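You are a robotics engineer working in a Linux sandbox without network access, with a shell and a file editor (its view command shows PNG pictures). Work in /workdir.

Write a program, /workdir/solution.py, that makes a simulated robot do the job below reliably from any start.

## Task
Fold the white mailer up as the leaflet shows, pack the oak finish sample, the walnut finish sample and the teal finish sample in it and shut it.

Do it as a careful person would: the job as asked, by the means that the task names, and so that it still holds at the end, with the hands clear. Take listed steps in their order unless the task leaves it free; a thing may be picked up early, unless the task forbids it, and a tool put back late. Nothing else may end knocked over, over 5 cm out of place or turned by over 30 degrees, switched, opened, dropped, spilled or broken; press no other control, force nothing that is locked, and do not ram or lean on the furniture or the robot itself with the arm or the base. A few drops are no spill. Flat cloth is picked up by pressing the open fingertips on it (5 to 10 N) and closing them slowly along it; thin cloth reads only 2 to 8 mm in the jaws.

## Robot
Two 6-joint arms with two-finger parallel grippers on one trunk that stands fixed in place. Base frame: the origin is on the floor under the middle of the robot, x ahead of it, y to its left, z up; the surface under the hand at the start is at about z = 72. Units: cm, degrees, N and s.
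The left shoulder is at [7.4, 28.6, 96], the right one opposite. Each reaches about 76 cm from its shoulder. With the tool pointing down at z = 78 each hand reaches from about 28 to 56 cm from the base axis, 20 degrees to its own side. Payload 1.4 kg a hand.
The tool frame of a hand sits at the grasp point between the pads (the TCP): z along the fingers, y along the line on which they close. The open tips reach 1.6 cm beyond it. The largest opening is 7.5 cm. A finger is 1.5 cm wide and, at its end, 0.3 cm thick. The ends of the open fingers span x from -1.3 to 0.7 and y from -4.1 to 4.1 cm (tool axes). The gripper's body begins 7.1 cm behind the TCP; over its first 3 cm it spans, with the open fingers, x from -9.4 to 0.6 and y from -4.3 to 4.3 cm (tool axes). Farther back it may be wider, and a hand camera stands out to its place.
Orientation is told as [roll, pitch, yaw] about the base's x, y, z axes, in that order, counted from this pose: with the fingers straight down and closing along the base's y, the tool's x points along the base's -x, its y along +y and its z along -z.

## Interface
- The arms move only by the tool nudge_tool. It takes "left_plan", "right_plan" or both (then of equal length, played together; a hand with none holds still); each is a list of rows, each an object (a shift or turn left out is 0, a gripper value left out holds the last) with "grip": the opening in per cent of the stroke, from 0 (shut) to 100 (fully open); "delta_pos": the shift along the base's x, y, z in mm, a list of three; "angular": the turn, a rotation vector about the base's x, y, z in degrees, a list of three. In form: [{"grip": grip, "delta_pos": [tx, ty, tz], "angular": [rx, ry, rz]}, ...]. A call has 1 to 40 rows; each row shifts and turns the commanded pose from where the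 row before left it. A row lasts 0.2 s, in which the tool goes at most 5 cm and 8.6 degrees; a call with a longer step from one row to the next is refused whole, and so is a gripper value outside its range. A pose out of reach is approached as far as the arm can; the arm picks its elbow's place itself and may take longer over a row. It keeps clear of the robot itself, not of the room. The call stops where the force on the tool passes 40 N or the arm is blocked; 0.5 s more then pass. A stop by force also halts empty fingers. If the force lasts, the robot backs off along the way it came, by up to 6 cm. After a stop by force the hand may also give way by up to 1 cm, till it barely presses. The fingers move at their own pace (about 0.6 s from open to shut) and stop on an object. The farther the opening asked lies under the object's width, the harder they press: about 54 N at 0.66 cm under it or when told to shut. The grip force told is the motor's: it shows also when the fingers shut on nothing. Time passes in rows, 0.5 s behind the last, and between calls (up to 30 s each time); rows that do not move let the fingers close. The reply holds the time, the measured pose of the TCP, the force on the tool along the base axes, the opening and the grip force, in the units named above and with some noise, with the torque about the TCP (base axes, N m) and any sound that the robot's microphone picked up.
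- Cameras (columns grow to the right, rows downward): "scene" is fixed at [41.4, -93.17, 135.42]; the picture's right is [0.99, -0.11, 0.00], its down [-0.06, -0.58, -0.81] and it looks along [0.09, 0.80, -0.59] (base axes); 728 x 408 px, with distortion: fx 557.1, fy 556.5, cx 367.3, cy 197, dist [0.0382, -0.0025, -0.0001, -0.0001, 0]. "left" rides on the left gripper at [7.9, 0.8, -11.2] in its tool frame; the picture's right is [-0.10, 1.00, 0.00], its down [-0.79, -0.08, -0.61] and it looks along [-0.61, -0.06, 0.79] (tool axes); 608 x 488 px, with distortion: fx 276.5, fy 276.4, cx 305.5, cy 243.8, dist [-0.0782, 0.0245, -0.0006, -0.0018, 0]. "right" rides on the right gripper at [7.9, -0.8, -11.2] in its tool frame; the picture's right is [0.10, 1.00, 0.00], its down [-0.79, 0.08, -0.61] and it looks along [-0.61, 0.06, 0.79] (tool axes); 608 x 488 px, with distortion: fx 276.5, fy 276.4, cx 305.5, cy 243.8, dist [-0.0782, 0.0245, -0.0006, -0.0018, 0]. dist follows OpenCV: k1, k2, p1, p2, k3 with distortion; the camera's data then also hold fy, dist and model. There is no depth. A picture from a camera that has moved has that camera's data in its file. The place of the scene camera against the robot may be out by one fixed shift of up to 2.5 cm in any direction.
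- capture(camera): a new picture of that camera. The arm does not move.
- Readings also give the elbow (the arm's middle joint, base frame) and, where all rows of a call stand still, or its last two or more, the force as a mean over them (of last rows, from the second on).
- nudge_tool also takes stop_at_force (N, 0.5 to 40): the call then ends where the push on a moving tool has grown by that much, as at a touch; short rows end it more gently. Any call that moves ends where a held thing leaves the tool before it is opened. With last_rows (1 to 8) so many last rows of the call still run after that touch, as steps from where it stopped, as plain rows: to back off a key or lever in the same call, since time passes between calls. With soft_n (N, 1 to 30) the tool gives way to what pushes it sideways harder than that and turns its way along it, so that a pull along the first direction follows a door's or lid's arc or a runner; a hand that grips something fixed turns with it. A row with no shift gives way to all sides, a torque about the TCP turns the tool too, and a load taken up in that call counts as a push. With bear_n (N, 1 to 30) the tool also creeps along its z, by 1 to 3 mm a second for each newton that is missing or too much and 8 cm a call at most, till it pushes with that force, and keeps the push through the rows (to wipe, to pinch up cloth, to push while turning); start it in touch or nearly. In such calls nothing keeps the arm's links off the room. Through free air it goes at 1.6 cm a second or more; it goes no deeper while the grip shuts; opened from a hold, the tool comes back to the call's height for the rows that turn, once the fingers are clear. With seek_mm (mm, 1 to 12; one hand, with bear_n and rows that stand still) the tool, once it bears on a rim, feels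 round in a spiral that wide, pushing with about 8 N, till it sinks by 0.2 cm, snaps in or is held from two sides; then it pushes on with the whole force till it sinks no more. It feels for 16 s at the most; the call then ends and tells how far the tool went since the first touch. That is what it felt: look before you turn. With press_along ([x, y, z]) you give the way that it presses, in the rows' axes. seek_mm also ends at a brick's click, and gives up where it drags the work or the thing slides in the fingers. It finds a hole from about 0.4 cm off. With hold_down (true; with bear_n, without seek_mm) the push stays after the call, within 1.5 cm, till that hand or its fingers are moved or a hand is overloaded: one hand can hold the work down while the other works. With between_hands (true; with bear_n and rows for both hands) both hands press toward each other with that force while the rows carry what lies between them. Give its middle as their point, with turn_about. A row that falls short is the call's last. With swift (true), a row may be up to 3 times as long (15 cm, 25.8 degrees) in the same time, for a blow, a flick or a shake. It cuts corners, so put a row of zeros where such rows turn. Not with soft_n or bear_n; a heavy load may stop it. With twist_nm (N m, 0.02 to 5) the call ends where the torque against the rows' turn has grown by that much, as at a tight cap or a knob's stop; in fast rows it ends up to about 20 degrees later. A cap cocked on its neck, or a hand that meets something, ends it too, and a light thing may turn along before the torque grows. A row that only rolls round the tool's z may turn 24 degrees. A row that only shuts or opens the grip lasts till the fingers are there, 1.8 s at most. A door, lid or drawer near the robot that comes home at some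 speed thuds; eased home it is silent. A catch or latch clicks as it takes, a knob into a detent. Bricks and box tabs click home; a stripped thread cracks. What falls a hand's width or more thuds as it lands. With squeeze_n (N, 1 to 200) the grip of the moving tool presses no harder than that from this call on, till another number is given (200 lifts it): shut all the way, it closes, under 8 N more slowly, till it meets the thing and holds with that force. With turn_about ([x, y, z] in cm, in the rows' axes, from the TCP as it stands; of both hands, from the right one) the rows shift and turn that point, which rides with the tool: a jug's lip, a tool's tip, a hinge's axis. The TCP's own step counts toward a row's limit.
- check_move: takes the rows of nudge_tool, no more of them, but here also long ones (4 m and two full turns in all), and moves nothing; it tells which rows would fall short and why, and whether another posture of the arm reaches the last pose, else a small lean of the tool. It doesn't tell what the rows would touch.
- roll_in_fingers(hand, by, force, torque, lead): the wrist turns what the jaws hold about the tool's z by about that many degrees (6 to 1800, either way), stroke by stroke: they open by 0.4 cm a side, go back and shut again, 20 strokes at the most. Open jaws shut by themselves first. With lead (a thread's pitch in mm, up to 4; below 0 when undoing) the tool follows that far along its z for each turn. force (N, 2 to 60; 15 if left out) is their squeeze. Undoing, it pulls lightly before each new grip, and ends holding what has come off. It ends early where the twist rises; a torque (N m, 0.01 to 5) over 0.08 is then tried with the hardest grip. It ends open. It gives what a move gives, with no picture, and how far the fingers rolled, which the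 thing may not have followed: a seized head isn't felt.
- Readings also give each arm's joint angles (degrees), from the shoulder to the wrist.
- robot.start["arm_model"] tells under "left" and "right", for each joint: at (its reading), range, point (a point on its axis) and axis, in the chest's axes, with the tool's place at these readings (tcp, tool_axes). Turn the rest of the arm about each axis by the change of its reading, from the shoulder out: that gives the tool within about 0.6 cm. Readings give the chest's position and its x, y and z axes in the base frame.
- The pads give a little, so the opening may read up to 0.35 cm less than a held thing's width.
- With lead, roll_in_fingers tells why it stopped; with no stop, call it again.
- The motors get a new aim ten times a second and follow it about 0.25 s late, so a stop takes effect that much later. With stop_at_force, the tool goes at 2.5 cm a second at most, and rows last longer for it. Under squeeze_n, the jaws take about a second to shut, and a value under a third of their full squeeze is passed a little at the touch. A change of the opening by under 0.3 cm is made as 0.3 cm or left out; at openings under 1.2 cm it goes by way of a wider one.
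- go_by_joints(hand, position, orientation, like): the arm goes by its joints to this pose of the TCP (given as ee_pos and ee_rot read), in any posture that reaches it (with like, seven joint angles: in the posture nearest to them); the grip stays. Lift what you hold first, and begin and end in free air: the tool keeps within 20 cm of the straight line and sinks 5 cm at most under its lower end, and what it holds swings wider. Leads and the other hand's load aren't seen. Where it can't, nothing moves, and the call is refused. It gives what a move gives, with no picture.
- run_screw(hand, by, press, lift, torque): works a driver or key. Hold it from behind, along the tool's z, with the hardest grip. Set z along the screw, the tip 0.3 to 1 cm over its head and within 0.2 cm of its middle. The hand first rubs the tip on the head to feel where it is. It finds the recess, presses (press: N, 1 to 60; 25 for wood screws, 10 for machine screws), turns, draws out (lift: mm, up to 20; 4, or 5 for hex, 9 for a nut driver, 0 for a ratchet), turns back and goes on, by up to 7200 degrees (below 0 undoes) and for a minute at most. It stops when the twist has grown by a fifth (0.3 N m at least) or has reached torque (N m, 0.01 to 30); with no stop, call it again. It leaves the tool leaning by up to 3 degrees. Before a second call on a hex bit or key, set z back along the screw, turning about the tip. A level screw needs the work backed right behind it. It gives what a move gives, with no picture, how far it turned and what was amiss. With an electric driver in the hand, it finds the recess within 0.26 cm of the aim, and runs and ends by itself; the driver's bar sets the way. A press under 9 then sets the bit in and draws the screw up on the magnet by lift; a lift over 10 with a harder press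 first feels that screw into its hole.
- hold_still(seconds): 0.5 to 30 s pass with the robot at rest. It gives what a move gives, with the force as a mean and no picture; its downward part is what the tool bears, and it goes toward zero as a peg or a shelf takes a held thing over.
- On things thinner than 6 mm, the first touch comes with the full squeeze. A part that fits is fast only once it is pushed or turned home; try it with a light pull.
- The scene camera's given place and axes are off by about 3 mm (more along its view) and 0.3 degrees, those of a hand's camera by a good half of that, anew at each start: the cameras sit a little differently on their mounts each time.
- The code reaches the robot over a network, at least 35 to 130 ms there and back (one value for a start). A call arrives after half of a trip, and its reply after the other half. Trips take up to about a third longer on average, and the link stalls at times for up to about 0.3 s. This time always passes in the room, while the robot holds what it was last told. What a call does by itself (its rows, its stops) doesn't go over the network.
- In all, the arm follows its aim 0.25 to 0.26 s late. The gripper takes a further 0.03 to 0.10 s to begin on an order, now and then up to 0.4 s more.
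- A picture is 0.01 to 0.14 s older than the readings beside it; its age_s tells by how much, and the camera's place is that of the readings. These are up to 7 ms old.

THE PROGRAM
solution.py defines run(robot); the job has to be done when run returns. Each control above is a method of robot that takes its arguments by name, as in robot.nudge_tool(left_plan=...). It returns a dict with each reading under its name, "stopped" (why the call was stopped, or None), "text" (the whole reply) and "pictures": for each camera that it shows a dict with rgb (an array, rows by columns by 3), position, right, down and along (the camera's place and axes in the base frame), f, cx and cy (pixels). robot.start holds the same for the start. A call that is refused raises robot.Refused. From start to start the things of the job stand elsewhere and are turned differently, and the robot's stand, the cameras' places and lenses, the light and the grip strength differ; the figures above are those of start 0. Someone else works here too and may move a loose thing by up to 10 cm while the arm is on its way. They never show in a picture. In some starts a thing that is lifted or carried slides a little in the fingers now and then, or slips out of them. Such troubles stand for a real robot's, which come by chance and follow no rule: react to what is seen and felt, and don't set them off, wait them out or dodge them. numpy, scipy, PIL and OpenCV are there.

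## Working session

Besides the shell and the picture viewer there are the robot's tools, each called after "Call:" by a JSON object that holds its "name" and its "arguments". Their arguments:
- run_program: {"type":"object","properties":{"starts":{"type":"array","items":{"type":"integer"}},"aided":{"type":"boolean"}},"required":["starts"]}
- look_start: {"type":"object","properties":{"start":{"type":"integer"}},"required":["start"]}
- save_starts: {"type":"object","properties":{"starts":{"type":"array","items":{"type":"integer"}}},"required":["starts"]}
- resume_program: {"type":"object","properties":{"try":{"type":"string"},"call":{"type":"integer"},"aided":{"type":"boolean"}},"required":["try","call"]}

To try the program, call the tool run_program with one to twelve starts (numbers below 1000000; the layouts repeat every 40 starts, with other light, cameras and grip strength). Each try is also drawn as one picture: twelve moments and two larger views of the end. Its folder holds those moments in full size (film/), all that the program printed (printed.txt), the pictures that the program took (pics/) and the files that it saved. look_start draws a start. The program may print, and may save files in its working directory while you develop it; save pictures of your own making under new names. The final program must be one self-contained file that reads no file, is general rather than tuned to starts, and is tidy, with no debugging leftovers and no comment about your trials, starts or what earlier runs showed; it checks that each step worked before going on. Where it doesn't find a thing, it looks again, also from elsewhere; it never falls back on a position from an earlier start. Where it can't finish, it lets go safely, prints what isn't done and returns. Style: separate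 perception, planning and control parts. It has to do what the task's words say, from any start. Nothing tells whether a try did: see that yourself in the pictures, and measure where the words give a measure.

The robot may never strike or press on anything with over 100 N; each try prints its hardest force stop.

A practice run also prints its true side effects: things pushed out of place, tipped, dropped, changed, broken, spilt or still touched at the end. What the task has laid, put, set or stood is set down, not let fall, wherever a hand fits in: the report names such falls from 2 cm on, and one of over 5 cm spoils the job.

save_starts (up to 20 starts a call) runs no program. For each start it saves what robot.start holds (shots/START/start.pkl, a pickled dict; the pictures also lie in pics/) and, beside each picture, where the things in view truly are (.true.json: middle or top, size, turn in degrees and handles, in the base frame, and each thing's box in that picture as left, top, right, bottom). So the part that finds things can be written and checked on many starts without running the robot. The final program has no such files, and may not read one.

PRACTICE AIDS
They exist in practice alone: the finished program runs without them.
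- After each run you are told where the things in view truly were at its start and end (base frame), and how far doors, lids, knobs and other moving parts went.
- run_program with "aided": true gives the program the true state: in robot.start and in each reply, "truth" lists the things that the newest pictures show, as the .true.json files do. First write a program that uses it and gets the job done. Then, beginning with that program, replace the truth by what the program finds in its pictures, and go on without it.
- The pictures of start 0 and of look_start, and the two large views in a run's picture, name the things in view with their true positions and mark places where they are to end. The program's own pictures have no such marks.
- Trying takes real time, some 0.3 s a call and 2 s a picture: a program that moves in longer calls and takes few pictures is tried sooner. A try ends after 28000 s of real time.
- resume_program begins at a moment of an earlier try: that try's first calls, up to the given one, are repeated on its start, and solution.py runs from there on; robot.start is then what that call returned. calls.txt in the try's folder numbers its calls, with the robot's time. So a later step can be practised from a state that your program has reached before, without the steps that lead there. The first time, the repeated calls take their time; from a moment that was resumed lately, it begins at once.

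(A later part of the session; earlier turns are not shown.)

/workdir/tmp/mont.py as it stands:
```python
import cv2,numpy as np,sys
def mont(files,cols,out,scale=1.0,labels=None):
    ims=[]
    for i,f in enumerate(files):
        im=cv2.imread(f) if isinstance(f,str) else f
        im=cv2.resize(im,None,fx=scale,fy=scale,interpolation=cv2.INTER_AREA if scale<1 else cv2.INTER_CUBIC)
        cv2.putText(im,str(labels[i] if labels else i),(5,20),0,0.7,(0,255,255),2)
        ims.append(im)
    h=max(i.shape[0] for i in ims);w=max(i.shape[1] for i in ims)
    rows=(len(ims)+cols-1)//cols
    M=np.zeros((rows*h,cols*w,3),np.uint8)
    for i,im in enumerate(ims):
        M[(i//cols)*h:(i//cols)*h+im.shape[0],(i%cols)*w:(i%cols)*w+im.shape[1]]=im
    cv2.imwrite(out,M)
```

View /workdir/tmp/z.png

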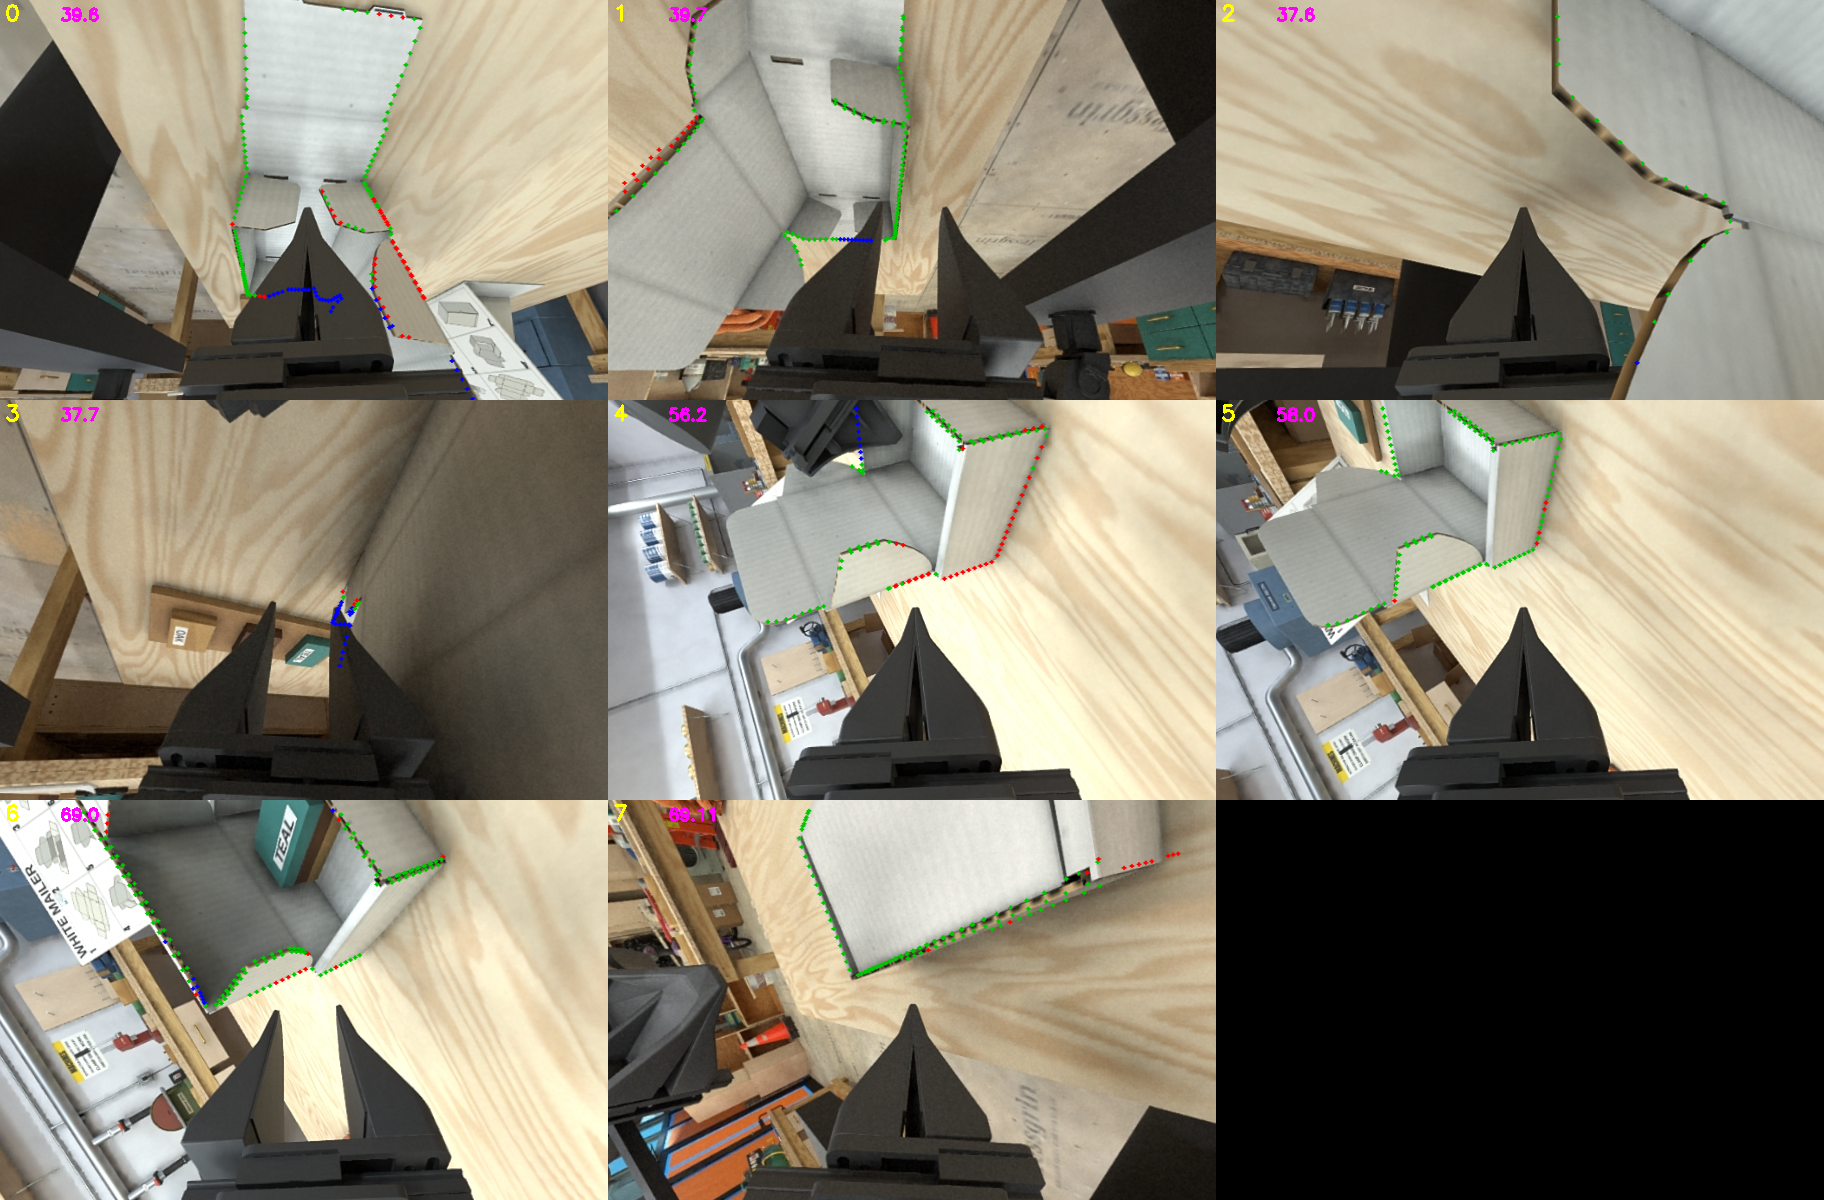

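```bash
cd /workdir; ls; ls src tmp | head -80; wc -l src/*.py lib1.py pb.py pc.py e*.py
```

```text
blank.py
e1.py
e10.py
e11.py
e12.py
e13.py
e14.py
e15.py
e2.py
e3.py
e4.py
e5.py
e6.py
e6b.py
e7.py
e8.py
e9.py
fake.py
lg.sh
lg2.sh
lg3.sh
lib0.py
lib1.py
mk.sh
model.py
pb.py
pc.py
pics
res.py
resume.py
runs
shots
solution.py
src
start0
tmp
src:
a_geometry.py
b_models.py
c_perception.py

tmp:
c1.py
c2.py
c3.py
c4.py
c5.py
c6.py
c7.py
c8.py
cal.pkl
cal.py
cal2.pkl
dv.py
g.py
geo.py
hist.pkl
mkcal.py
mont.py
resume.pkl
sc0.png
sc1.png
sc2.png
sc3.png
show.py
srch.py
stiff.py
t1.py
t2.py
t3.py
t4.py
t5.py
top.py
top0.png
top1.png
trk.pkl
v0.py
z.png
z2.png
   86 src/a_geometry.py
  158 src/b_models.py
  254 src/c_perception.py
  207 lib1.py
   87 pb.py
   90 pc.py
   23 e1.py
   13 e10.py
    4 e11.py
   11 e12.py
   14 e13.py
    6 e14.py
   10 e15.py
   32 e2.py
   23 e3.py
   22 e4.py
   15 e5.py
   16 e6.py
   10 e6b.py
   41 e7.py
   47 e8.py
   10 e9.py
 1179 total
```

```bash
cd /workdir; cat src/a_geometry.py src/b_models.py
```

```text
"""Fold the white mailer, pack the three finish samples in it and shut it.

Parts: geometry, models (mailer, arm), perception, control, plan.
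Units: cm, degrees, N. The mailer's frame lies on the table under the middle of its
base, with x toward the lid, y to the left and z up.
"""
from collections import namedtuple

import cv2
import numpy as np
from scipy.spatial.transform import Rotation

X, Y, Z = np.eye(3)
TABLE = 72.0
LEFT, RIGHT = 1, -1
NAME = {LEFT: "left", RIGHT: "right"}


class Trouble(Exception):
    """A step did not work out."""


# ---------------------------------------------------------------- geometry

def vec(*values):
    return np.array(values, float)


def unit(v):
    return np.asarray(v, float) / np.linalg.norm(v)


def cos_sin(angle):
    return np.cos(np.radians(angle)), np.sin(np.radians(angle))


def rot(axis, angle):
    """Rotation matrix about a unit axis."""
    c, s = cos_sin(angle)
    x, y, z = axis
    k = np.array([[0, -z, y], [z, 0, -x], [-y, x, 0]])
    return np.eye(3) + s * k + (1 - c) * k @ k


def turned(vector):
    """Rotation matrix of a rotation vector."""
    angle = np.linalg.norm(vector)
    return rot(vector / angle, angle) if angle > 1e-9 else np.eye(3)


def turn_vector(R):
    return Rotation.from_matrix(R).as_rotvec(degrees=True)


def pose(R=np.eye(3), p=(0, 0, 0)):
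    T = np.eye(4)
    T[:3, :3], T[:3, 3] = R, p
    return T


def about(point, R):
    return pose(R, point - R @ point)


def inverse(T):
    return pose(T[:3, :3].T, -T[:3, :3].T @ T[:3, 3])


def apply(T, points):
    return np.asarray(points, float) @ T[:3, :3].T + T[:3, 3]


def small_move(v):
    """Pose of three shifts and a rotation vector."""
    return pose(turned(v[3:6]), v[:3])


def on_table(place):
    """Pose of (x, y, heading) on the table."""
    return pose(rot(Z, place[2]), (place[0], place[1], TABLE))


def wrap(angle, period=360):
    return (angle + period / 2) % period - period / 2


# ---------------------------------------------------------------- model of the mailer

CARD = 0.3


class Panel:
    """A convex piece of the blank. Its crease lies `reach` from the middle of the base,
    square to `out`, the way in which the panel points while the blank is flat."""

    def __init__(self, parent, out, reach, outline):
        self.parent, self.out, self.reach = parent, np.asarray(out, float), reach
        self.outline = corners = np.array(outline, float)
        sides = np.roll(corners, -1, 0) - corners
        lengths = np.linalg.norm(sides, axis=1)
        normals = np.c_[sides[:, 1], -sides[:, 0], np.zeros(len(sides))] / lengths[:, None]
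        normals *= np.sign(((corners - corners.mean(0)) * normals[:, :2]).sum(1))[:, None]
        self.normals = np.vstack([Z, -Z, normals])
        self.offsets = np.r_[CARD, 0, (normals[:, :2] * corners).sum(1)]
        self.white = np.arange(len(self.normals)) < 2
        self.rim = np.array([[*(corner + side * t / length), z, *(side / length), 0]
                             for corner, side, length in zip(corners, sides, lengths)
                             for t in np.arange(0.3 + (length - 0.6) % 0.7 / 2, length - 0.29, 0.7)
                             for z in (0, CARD)])
        self.axis = np.cross(self.out, Z)

    def mark_crease(self, out, reach):
        """Creases are white like the faces; cut edges are brown."""
        self.white |= (self.normals @ out > 0.999) & (abs(self.offsets - reach) < 0.01)


def make_panels():
    def rect(x0, x1, y0, y1):
        return [(x0, y0), (x1, y0), (x1, y1), (x0, y1)]

    tuck = [(23.12, 8.35), (26.9, 8.35), (28.15, 7.8), (28.75, 7.0), (28.97, 6.1)]
    ear = [(11.87, 9.49), (11.7, 12.3), (10.28, 14.8), (6.4, 14.8), (5.95, 14.5), (5.9, 9.49)]
    inner = [(-5.33, 17.0), (5.33, 17.0), (5.08, 23.36), (-5.08, 23.36)]
    wing = [(22.48, 8.75), (20.45, 14.37), (17.05, 14.37), (15.33, 13.27), (14.0, 12.1),
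            (12.82, 10.55), (12.42, 8.75)]
    panels = {"base": Panel(None, X, 0, rect(-5.65, 5.65, -9.83, 9.83)),
              "front wall": Panel("base", -X, 5.65, rect(-12.13, -5.65, -9.49, 9.49)),
              "back wall": Panel("base", X, 5.65, rect(5.65, 12.12, -9.49, 9.49)),
              "lid": Panel("back wall", X, 12.12, rect(12.12, 23.12, -8.75, 8.75)),
              "tuck": Panel("lid", X, 23.12, tuck + [(x, -y) for x, y in tuck[::-1]])}
    for s, side in NAME.items():
        for name, parent, reach, outline in (
                ("front ear", "front wall", 9.49, [(-x, y) for x, y in ear]),
                ("back ear", "back wall", 9.49, ear),
                ("outer wall", "base", 9.83, rect(-5.79, 5.79, 9.83, 16.33)),
                ("wall top", f"{side} outer wall", 16.33, rect(-5.35, 5.35, 16.33, 17.0)),
                ("inner wall", f"{side} wall top", 17.0, inner),
                ("wing", "lid", 8.75, wing)):
            panels[f"{side} {name}"] = Panel(parent, s * Y, reach, [(x, s * y) for x, y in outline])
    for panel in panels.values():
        if panel.parent:
            panel.mark_crease(-panel.out, -panel.reach)
            panels[panel.parent].mark_crease(panel.out, panel.reach)
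    return panels


PANELS = make_panels()


def panel_poses(angles):
    """Where each panel has gone from the flat blank (crease angles: 0 flat, 90 shut)."""
    poses = {"base": np.eye(4)}
    for name, panel in PANELS.items():
        if panel.parent:
            crease = panel.out * panel.reach + CARD / 2 * Z
            poses[name] = poses[panel.parent] @ about(crease, rot(panel.axis, angles[name]))
    return poses


# ---------------------------------------------------------------- model of an arm

TIP = vec(0, 0, 1.6)


def block(xs, ys, zs):
    return np.array([(x, y, z) for x in xs for y in ys for z in zs], float)


def hand_shapes(opening):
    """Convex parts of a gripper, in the tool's frame."""
    fingers = [np.vstack([block((front, 0.65), (s * opening / 2, s * (opening / 2 + thick)), [z])
                          for z, front, thick in ((1.6, -0.6, 0.25), (-3.5, -5.2, 1.45), (-6.9, -6.5, 2.35))])
               for s in (1, -1)]
    return fingers + [block((-9.6, 0.6), (-4.6, 4.6), (-6.3, -10)), block((-7.4, -1.3), (-3, 3), (-10, -25))]


class Arm:
    """Kinematics of one arm, as its motors read it and as it truly stands.

    `error` holds what sets the two apart: six joint offsets, the shift and tilt of the
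    arm's foot, and the shift and turn of the hand camera on its mount."""

    JOINTS = [0, 1, 3, 4, 5, 6]
    STIFFNESS = vec(80, 80, 80, 12, 10, 10)         # N m per radian, of the servos
    FLEX = vec(0, 0.03, 0.08, 0.5, 0.3, 0)          # degrees per N m, behind the motors
    MASSES = (1.3, 0.85, 0.46, 0.36, 0.55)          # kg, from the upper arm to the hand
    ERROR = np.r_[np.zeros(10), -0.7, np.zeros(7)]
    SPREAD = vec(0.8, 0.5, 0.5, 2.8, 2.5, 2.5, 1.2, 0.4, 0.3, 0.25, 0.3, 0.05,
                 0.2, 0.2, 0.2, 0.15, 0.15, 0.15)

    def __init__(self, model, chest):
        self.zero = np.array(model["at"])[self.JOINTS]
        self.limits = np.array(model["range"])[self.JOINTS]
        self.points = np.array(model["point"])[self.JOINTS] + chest
        self.axes = [unit(model["axis"][j]) for j in self.JOINTS]
        axes = Rotation.from_matrix(np.array(model["tool_axes"]).T).as_matrix()
        self.tool = pose(axes, np.array(model["tcp"]) + chest)

    def chain(self, joints):
        """Pose of the tool, with a point on each joint's axis and these axes."""
        T, points, axes = np.eye(4), [], []
        for point, axis, angle in zip(self.points, self.axes, joints - self.zero):
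            points.append(apply(T, point))
            axes.append(T[:3, :3] @ axis)
            T = T @ about(point, rot(axis, angle))
        return T @ self.tool, np.array(points), np.array(axes)

    def solve(self, goal, joints):
        for _ in range(30):
            T, points, axes = self.chain(joints)
            miss = np.r_[goal[:3, 3] - T[:3, 3], 0.35 * turn_vector(goal[:3, :3] @ T[:3, :3].T)]
            if np.linalg.norm(miss) < 0.005:
                break
            J = np.vstack([np.cross(axes, T[:3, 3] - points).T, 20 * axes.T])
            step = np.degrees(np.linalg.solve(J.T @ J + 0.5 * np.eye(6), J.T @ miss))
            joints = np.clip(joints + step * min(1, 25 / abs(step).max()), *self.limits.T)
        return joints

    def torques(self, joints, force, point):
        _, points, axes = self.chain(joints)
        return np.cross(axes, point - points) @ force / 100

    def sag(self, joints):
        T, points, axes = self.chain(joints)
        centres = [*(points[1:-1] + points[2:]) / 2, apply(T, (-3, 0, -10))]
        return self.FLEX * sum(-0.0981 * mass * np.cross(axes, centre - points)[:, 2] * (np.arange(6) <= link)
                               for link, (mass, centre) in enumerate(zip(self.MASSES, centres), 1))

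    def foot(self, error):
        middle = pose(p=self.points[0])
        return middle @ small_move(error[6:12]) @ inverse(middle)

    def true_tool(self, joints, error):
        return self.foot(error) @ self.chain(joints + error[:6])[0]

    def aim(self, goal, force, point, joints, error):
        """The pose to command so that the tool truly stands at `goal` and presses with
        `force` at `point`; also the joint readings there."""
        true = self.solve(inverse(self.foot(error)) @ goal, joints + error[:6])
        torques = self.torques(true, force, point)
        joints = true - error[:6] - self.sag(true) + self.FLEX * torques
        return self.chain(joints + np.degrees(torques / self.STIFFNESS))[0], joints
```

```bash
cd /workdir; cat src/c_perception.py; cat tmp/dv.py
```

```text
# ---------------------------------------------------------------- perception

class View:
    """A picture without lens distortion, with maps of what tells card from plywood."""

    def __init__(self, picture):
        self.focal = vec(picture["f"], picture.get("fy", picture["f"]))
        self.centre = vec(picture["cx"], picture["cy"])
        lens = np.array([[self.focal[0], 0, self.centre[0]], [0, self.focal[1], self.centre[1]], Z])
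        self.rgb = cv2.undistort(np.asarray(picture["rgb"]), lens, np.array(picture.get("dist", np.zeros(5)), float))
        axes = np.c_[picture["right"], picture["down"], picture["along"]]
        self.read_pose = pose(Rotation.from_matrix(axes).as_matrix(), picture["position"])
        self.log = np.log(cv2.GaussianBlur(self.rgb.astype(np.float32), (0, 0), 0.6) + 8)
        self.blue = self.log[..., 2] - self.log[..., 0]
        self.light = np.ascontiguousarray(self.log[..., 1])
        bright = np.percentile(self.light, 90)
        dark = cv2.morphologyEx((self.light < bright - 1.3).astype(np.uint8), cv2.MORPH_OPEN, np.ones((7, 7)))
        self.clear = 1 - cv2.dilate(dark, np.ones((7, 7))).astype(np.float32)
        self.wood = np.percentile(self.blue[self.light > bright - 0.55], 25)
        self.card = np.clip((self.blue - self.wood - 0.05) / 0.07, 0, 1)

    def hide(self, points):
        """Leaves out what a convex body, given in the camera's frame, covers."""
        ahead = points[points[:, 2] > 1]
        if len(ahead) > 2:
            hull = cv2.convexHull(np.round(self.pixels(ahead)).astype(np.int32))
            cv2.fillConvexPoly(self.clear, hull, 0)
            cv2.polylines(self.clear, [hull], True, 0, 9)

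    def pixels(self, points):
        return points[..., :2] / np.maximum(points[..., 2:], 0.1) * self.focal + self.centre

    def rays(self, pixels):
        return np.c_[(pixels - self.centre) / self.focal, np.ones(len(pixels))]

    @staticmethod
    def read(image, pixels):
        return cv2.remap(image, pixels.astype(np.float32), None, cv2.INTER_LINEAR)

    def profiles(self, image, pixels, normals, radius):
        """Values of a map on a line through each pixel, averaged a little sideways."""
        line = pixels[:, None] + np.arange(-radius, radius + 1)[:, None] * normals[:, None]
        side = (normals[:, ::-1] * (1, -1))[:, None]
        return sum(self.read(image, line + k * side) for k in (-1.5, 0, 1.5)) / 3

    def card_ends(self, rim, radius):
        """How surely the card ends at each step along the normals of a predicted rim."""
        blue, light, card, clear = (self.profiles(image, rim.pixels, rim.normals, radius + 4)
                                    for image in (self.blue, self.light, self.card, self.clear))

        def at(values, k):
            return values[:, 4 + k:values.shape[1] - 4 + k]

        warmer = sum(w * (at(blue, -k) - at(blue, k)) for k, w in ((1, 0.4), (2, 0.35), (3, 0.25)))
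        darker = at(light, -1) - at(light, 1)
        step = np.where(rim.cut[:, None], darker, abs(darker)) * np.clip(warmer / 0.04, 0, 1)
        clear = at(clear, 0) > 0.99
        return np.maximum(warmer + 0.3 * step, 0), np.maximum(at(card, -2), at(card, -4)) * clear, clear[:, radius]


Rim = namedtuple("Rim", "panels points pixels normals cut")


def cast(poses, rays):
    """Depth at which each camera ray meets the mailer, and whether that spot is white."""
    depth, white = np.full(len(rays), np.inf), np.zeros(len(rays), bool)
    for panel, T in zip(PANELS.values(), poses):
        normals = panel.normals @ T[:3, :3].T
        slope = rays @ normals.T + 1e-9
        reach = (panel.offsets + normals @ T[:3, 3]) / slope
        entry = np.where(slope < 0, reach, -np.inf)
        near = entry.max(1)
        hit = (near < np.where(slope > 0, reach, np.inf).min(1)) & (near > 0) & (near < depth)
        depth[hit], white[hit] = near[hit], panel.white[entry[hit].argmax(1)]
    return depth, white


def placed(poses, panels, points):
    return np.einsum("nij,nj->ni", poses[panels, :3, :3], points) + poses[panels, :3, 3]


def predict_rim(view, poses):
    """Points at which white card should border on a cut edge or on what lies behind.
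    `poses` are the panels' in the camera's frame; the normals point away from the white."""
    rim = np.vstack([panel.rim for panel in PANELS.values()])
    panels = np.concatenate([[i] * len(panel.rim) for i, panel in enumerate(PANELS.values())])
    points = placed(poses, panels, rim[:, :3])
    pixels = view.pixels(points)
    along = view.pixels(placed(poses, panels, rim[:, :3] + 0.7 * rim[:, 3:])) - pixels
    spacing = np.linalg.norm(along, axis=1)
    keep = (points[:, 2] > 4) & (spacing > 1.5) & (abs(pixels - view.centre) < view.centre - 8).all(1)
    panels, rim, points, pixels = panels[keep], rim[keep], points[keep], pixels[keep]
    normals = (along[keep] / spacing[keep, None])[:, ::-1] * (1, -1)
    offsets = vec(-2.5, -0.4, 0.4, 1.8)[:, None, None]
    hit, white = (a.reshape(4, -1) for a in cast(poses, view.rays((pixels + offsets * normals).reshape(-1, 2))))
    flip = white[2]
    border = np.where(flip, white[3] & ~white[1] & ~white[0], white[0] & white[1] & ~white[3])
    keep = border & (np.minimum(hit[1], hit[2]) > points[:, 2] - 0.35)
    cut = np.isfinite(np.where(flip, hit[0], hit[3]))
    normals[flip] *= -1
    eye, spots = inverse(poses[0])[:3, 3], apply(inverse(poses[0]), points)
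    behind = eye + (spots - eye) * (eye[2] / np.maximum(eye[2] - spots[:, 2], 1e-3))[:, None]
    foot = (spots[:, 2] < 0.4) & (poses[panels, :3, 2] @ poses[0, :3, 2] < 0.5)
    keep &= cut | ((np.linalg.norm(behind, axis=1) < 45) & ~foot)
    return Rim(panels[keep], rim[keep, :3], pixels[keep], normals[keep], cut[keep])


def rim_support(view, rim, tolerance):
    """For each rim point: 1 if the picture shows it, -1 if not, 0 if it is hidden."""
    if not len(rim.pixels):
        return np.zeros(0)
    drop, card, clear = view.card_ends(rim, tolerance)
    return np.where((drop * card).max(1) > 0.055, 1, -1) * clear


class Tracker:
    """Keeps the mailer's place and crease angles and both arms' errors, as a Kalman
    filter fed by fits of the mailer's model to the hand cameras' pictures."""

    SCATTER = vec(0.08, 0.08, 0.08, 0.15, 0.15, 0.15, 0.05, 0.3, 0.3)   # of camera and base, per picture
    SLOT = {LEFT: np.arange(3, 21), RIGHT: np.arange(21, 39)}

    def __init__(self, start):
        chest = np.array(start["chest position"], float)
        self.arms = {s: Arm(start["arm_model"][name], chest) for s, name in NAME.items()}
        self.mounts = {s: inverse(self.arms[s].tool) @ View(start["pictures"][name]).read_pose
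                       for s, name in NAME.items()}
        self.state = np.r_[40, 12, 0, Arm.ERROR, Arm.ERROR]
        self.covariance = np.diag(np.r_[0, 0, 0, Arm.SPREAD, Arm.SPREAD] ** 2)
        self.angles = {name: 0.0 for name in PANELS if name != "base"}
        self.spreads = {}

    @property
    def place(self):
        return self.state[:3].copy()

    def error(self, s):
        return self.state[self.SLOT[s]]

    def expect(self, place, shift, turn):
        """The mailer should now be at `place`, give or take so much."""
        self.state[:3] = place
        self.covariance[:3, :3] += np.diag(vec(shift, shift, turn) ** 2)

    def joints_of(self, s, view, near):
        """Joint angles at a picture, with the sag under the arm's weight."""
        joints = self.arms[s].solve(view.read_pose @ inverse(self.mounts[s]), near)
        return joints + self.arms[s].sag(joints)

    def camera(self, s, joints, error):
        return self.arms[s].true_tool(joints, error) @ self.mounts[s] @ small_move(error[12:])

    def search(self, view, camera, shift, turn):
        """Likely places of the mailer within `shift` and `turn` of where it is thought to be."""
        poses = np.array(list(panel_poses(self.angles).values()))
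        eye = inverse(on_table(self.place)) @ camera
        aloft = pose(rot(X, 180), (8, 0, 45))
        if any(self.angles.values()):
            aloft = eye.copy()
            ahead = unit(vec(2, 0, 4) - eye[:3, 3])
            across = unit(np.cross(ahead, eye[:3, 1] + 0.01))
            aloft[:3, :3] = np.c_[-across, np.cross(across, ahead), ahead]
        seen = inverse(aloft) @ poses
        rim = predict_rim(view, seen)
        depth = placed(seen, rim.panels, rim.points)[:, 2:]
        step = rim.normals * view.focal / depth
        outer = view.rays(rim.pixels + step)
        free = np.flatnonzero(np.isinf(cast(seen, outer)[0]))[::2]
        probes = np.vstack([apply(aloft, (rays * depth)[free]) for rays in (view.rays(rim.pixels - step), outer)])
        card = cv2.GaussianBlur((2 * view.card - 1) * view.clear, (0, 0), 3)
        grid = np.arange(-shift, shift + 0.1, max(1, shift / 16))
        shifts = np.stack(np.meshgrid(grid, grid, [0]), -1).reshape(-1, 3)
        found, back = [], inverse(camera)
        for heading in self.place[2] + np.arange(-turn, turn + 0.1, max(4, turn / 30)):
            points = apply(back @ on_table((*self.place[:2], heading)), probes)
            values = view.read(card, view.pixels(points + (shifts @ back[:3, :3].T)[:, None]))
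            inside, outside = np.split(values, 2, axis=1)
            scores = np.minimum(inside, -outside).sum(1) + 0.25 * (inside - outside).sum(1)
            found.append((scores.max(), np.r_[self.place[:2] + shifts[scores.argmax(), :2], heading]))
        return [place for _, place in sorted(found, key=lambda entry: -entry[0])]

    def scan(self, view, base, angles, name, choices):
        """The angle of one crease that the picture bears out best."""
        scores = [rim_support(view, predict_rim(view, base @ np.array(list(
            panel_poses({**angles, name: choice}).values()))), 3).sum() for choice in choices]
        return float(choices[np.argmax(np.convolve(np.pad(scores, 1, "edge"), (1, 3, 1), "valid"))])

    def fit(self, s, view, joints, place, angles, loose):
        """Fits the model to a picture, beginning at `place` and `angles`; `loose` gives the
        spread of the creases that may be off. Returns None if too little is in view."""
        own, count = np.r_[0:3, self.SLOT[s]], len(self.state)
        prior = np.r_[self.state, np.zeros(9), [angles[name] for name in loose]]
        covariance = np.diag(np.r_[np.zeros(count), self.SCATTER, list(loose.values())] ** 2)
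        covariance[:count, :count] = self.covariance
        information = np.linalg.inv(covariance)
        active = np.r_[own, count:len(prior)]

        def base_at(v):
            camera = self.camera(s, joints, v[self.SLOT[s]]) @ small_move(v[count:count + 6])
            return inverse(camera) @ on_table(v) @ small_move(np.r_[0, 0, v[count + 6:count + 9], 0])

        def folds_at(v):
            return np.array(list(panel_poses({**angles, **dict(zip(loose, v[count + 9:]))}).values()))

        value, spread = np.r_[place, prior[3:]], covariance
        for shrink in (1, 0.6, 0.35, 0.2, 0.1, 0.05):
            base, folds = base_at(value), folds_at(value)
            rim = predict_rim(view, base @ folds)
            if len(rim.pixels) < 12:
                return None
            J = np.zeros((len(rim.pixels), len(prior)))
            for i in active:
                nudged = value + 0.01 * (np.arange(len(prior)) == i)
                poses = base_at(nudged) @ folds if i < count + 9 else base @ folds_at(nudged)
                J[:, i] = ((view.pixels(placed(poses, rim.panels, rim.points)) - rim.pixels) * rim.normals).sum(1) * 100
            doubt = np.clip(np.sqrt(((J @ covariance) * J).sum(1)), 0, 22) * shrink
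            radius = int(2 * doubt.max() + 5)
            drop, card, clear = view.card_ends(rim, radius)
            strength = np.minimum(drop, 0.2) * card * (drop >= np.roll(drop, 1, 1)) * (drop > np.roll(drop, -1, 1))
            strength[:, [0, -1]] = 0
            noise = np.hypot(0.7, 0.06 * view.focal[0] / placed(base @ folds, rim.panels, rim.points)[:, 2])
            step, rows = np.zeros(len(prior)), np.arange(len(J))
            for narrow in (1, 0.8, 0.6, 0.45):
                width = np.hypot(1.5 * noise, 1.5 * narrow * doubt)
                off = np.arange(-radius, radius + 1) - (J @ step)[:, None]
                pick = np.clip((strength * np.exp(-0.5 * (off / width[:, None]) ** 2)).argmax(1), 1, 2 * radius - 1)
                before, peak, after = (drop[rows, pick + k] for k in (-1, 0, 1))
                miss = pick - radius + np.clip(0.5 * (before - after) / np.minimum(before - 2 * peak + after, -1e-6), -1, 1)
                weight = (strength[rows, pick] > 0.05) * clear / (1 + ((miss - J @ step) / width) ** 2) ** 2
                weight /= (2 * noise) ** 2 + (0.7 * narrow * doubt) ** 2
                spread = np.linalg.inv(information + J.T @ (J * weight[:, None]))
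                step = spread @ (J.T @ (weight * miss) + information @ (prior - value))
            value = value + step
        rim = predict_rim(view, base_at(value) @ folds_at(value))
        support = rim_support(view, rim, 1)
        return Fit(value[:count], spread[:count, :count], {**angles, **dict(zip(loose, value[count + 9:]))},
                   dict(zip(loose, np.sqrt(np.diag(spread))[count + 9:])), rim, support, base_at(value))

    def accept(self, fit):
        self.state, self.covariance, self.angles, self.spreads = fit[:4]


class Fit(namedtuple("Fit", "state covariance angles spreads rim support base")):
    def share(self, *names):
        """How much of the predicted rim (of these panels) the picture shows."""
        chosen = [i for i, name in enumerate(PANELS) if name in names or not names]
        support = self.support[np.isin(self.rim.panels, chosen)]
        return (support > 0).sum() / (abs(support).sum() + 2)

    @property
    def score(self):
        return self.support.sum()


import sys,pickle,glob,time;sys.path.insert(0,'/workdir/tmp')
for f in sorted(glob.glob('/workdir/src/[a-d]_*.py')): exec(compile(open(f).read(),f,'exec'))
from geo import start,truth,mframe
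from mont import mont
np.set_printoptions(precision=2,suppress=True,linewidth=200)
def drawfit(V,f,z=1.5,lab=''):
    im=cv2.resize(V.rgb[:,:,::-1],None,fx=z,fy=z,interpolation=cv2.INTER_CUBIC)
    if f is not None:
      for a,e in zip(f.rim.pixels,f.support): cv2.circle(im,tuple(np.round(((a+.5)*z-.5)*8).astype(int)),13,(0,200,0) if e>0 else (0,0,255) if e else (255,0,0),-1,cv2.LINE_AA,3)
    cv2.putText(im,lab,(60,20),0,.55,(255,0,255),2)
    return im[:int(400*z)]
def trueplace(T): c,a=mframe(T);return np.r_[c,wrap(np.degrees(a)+90)]
```

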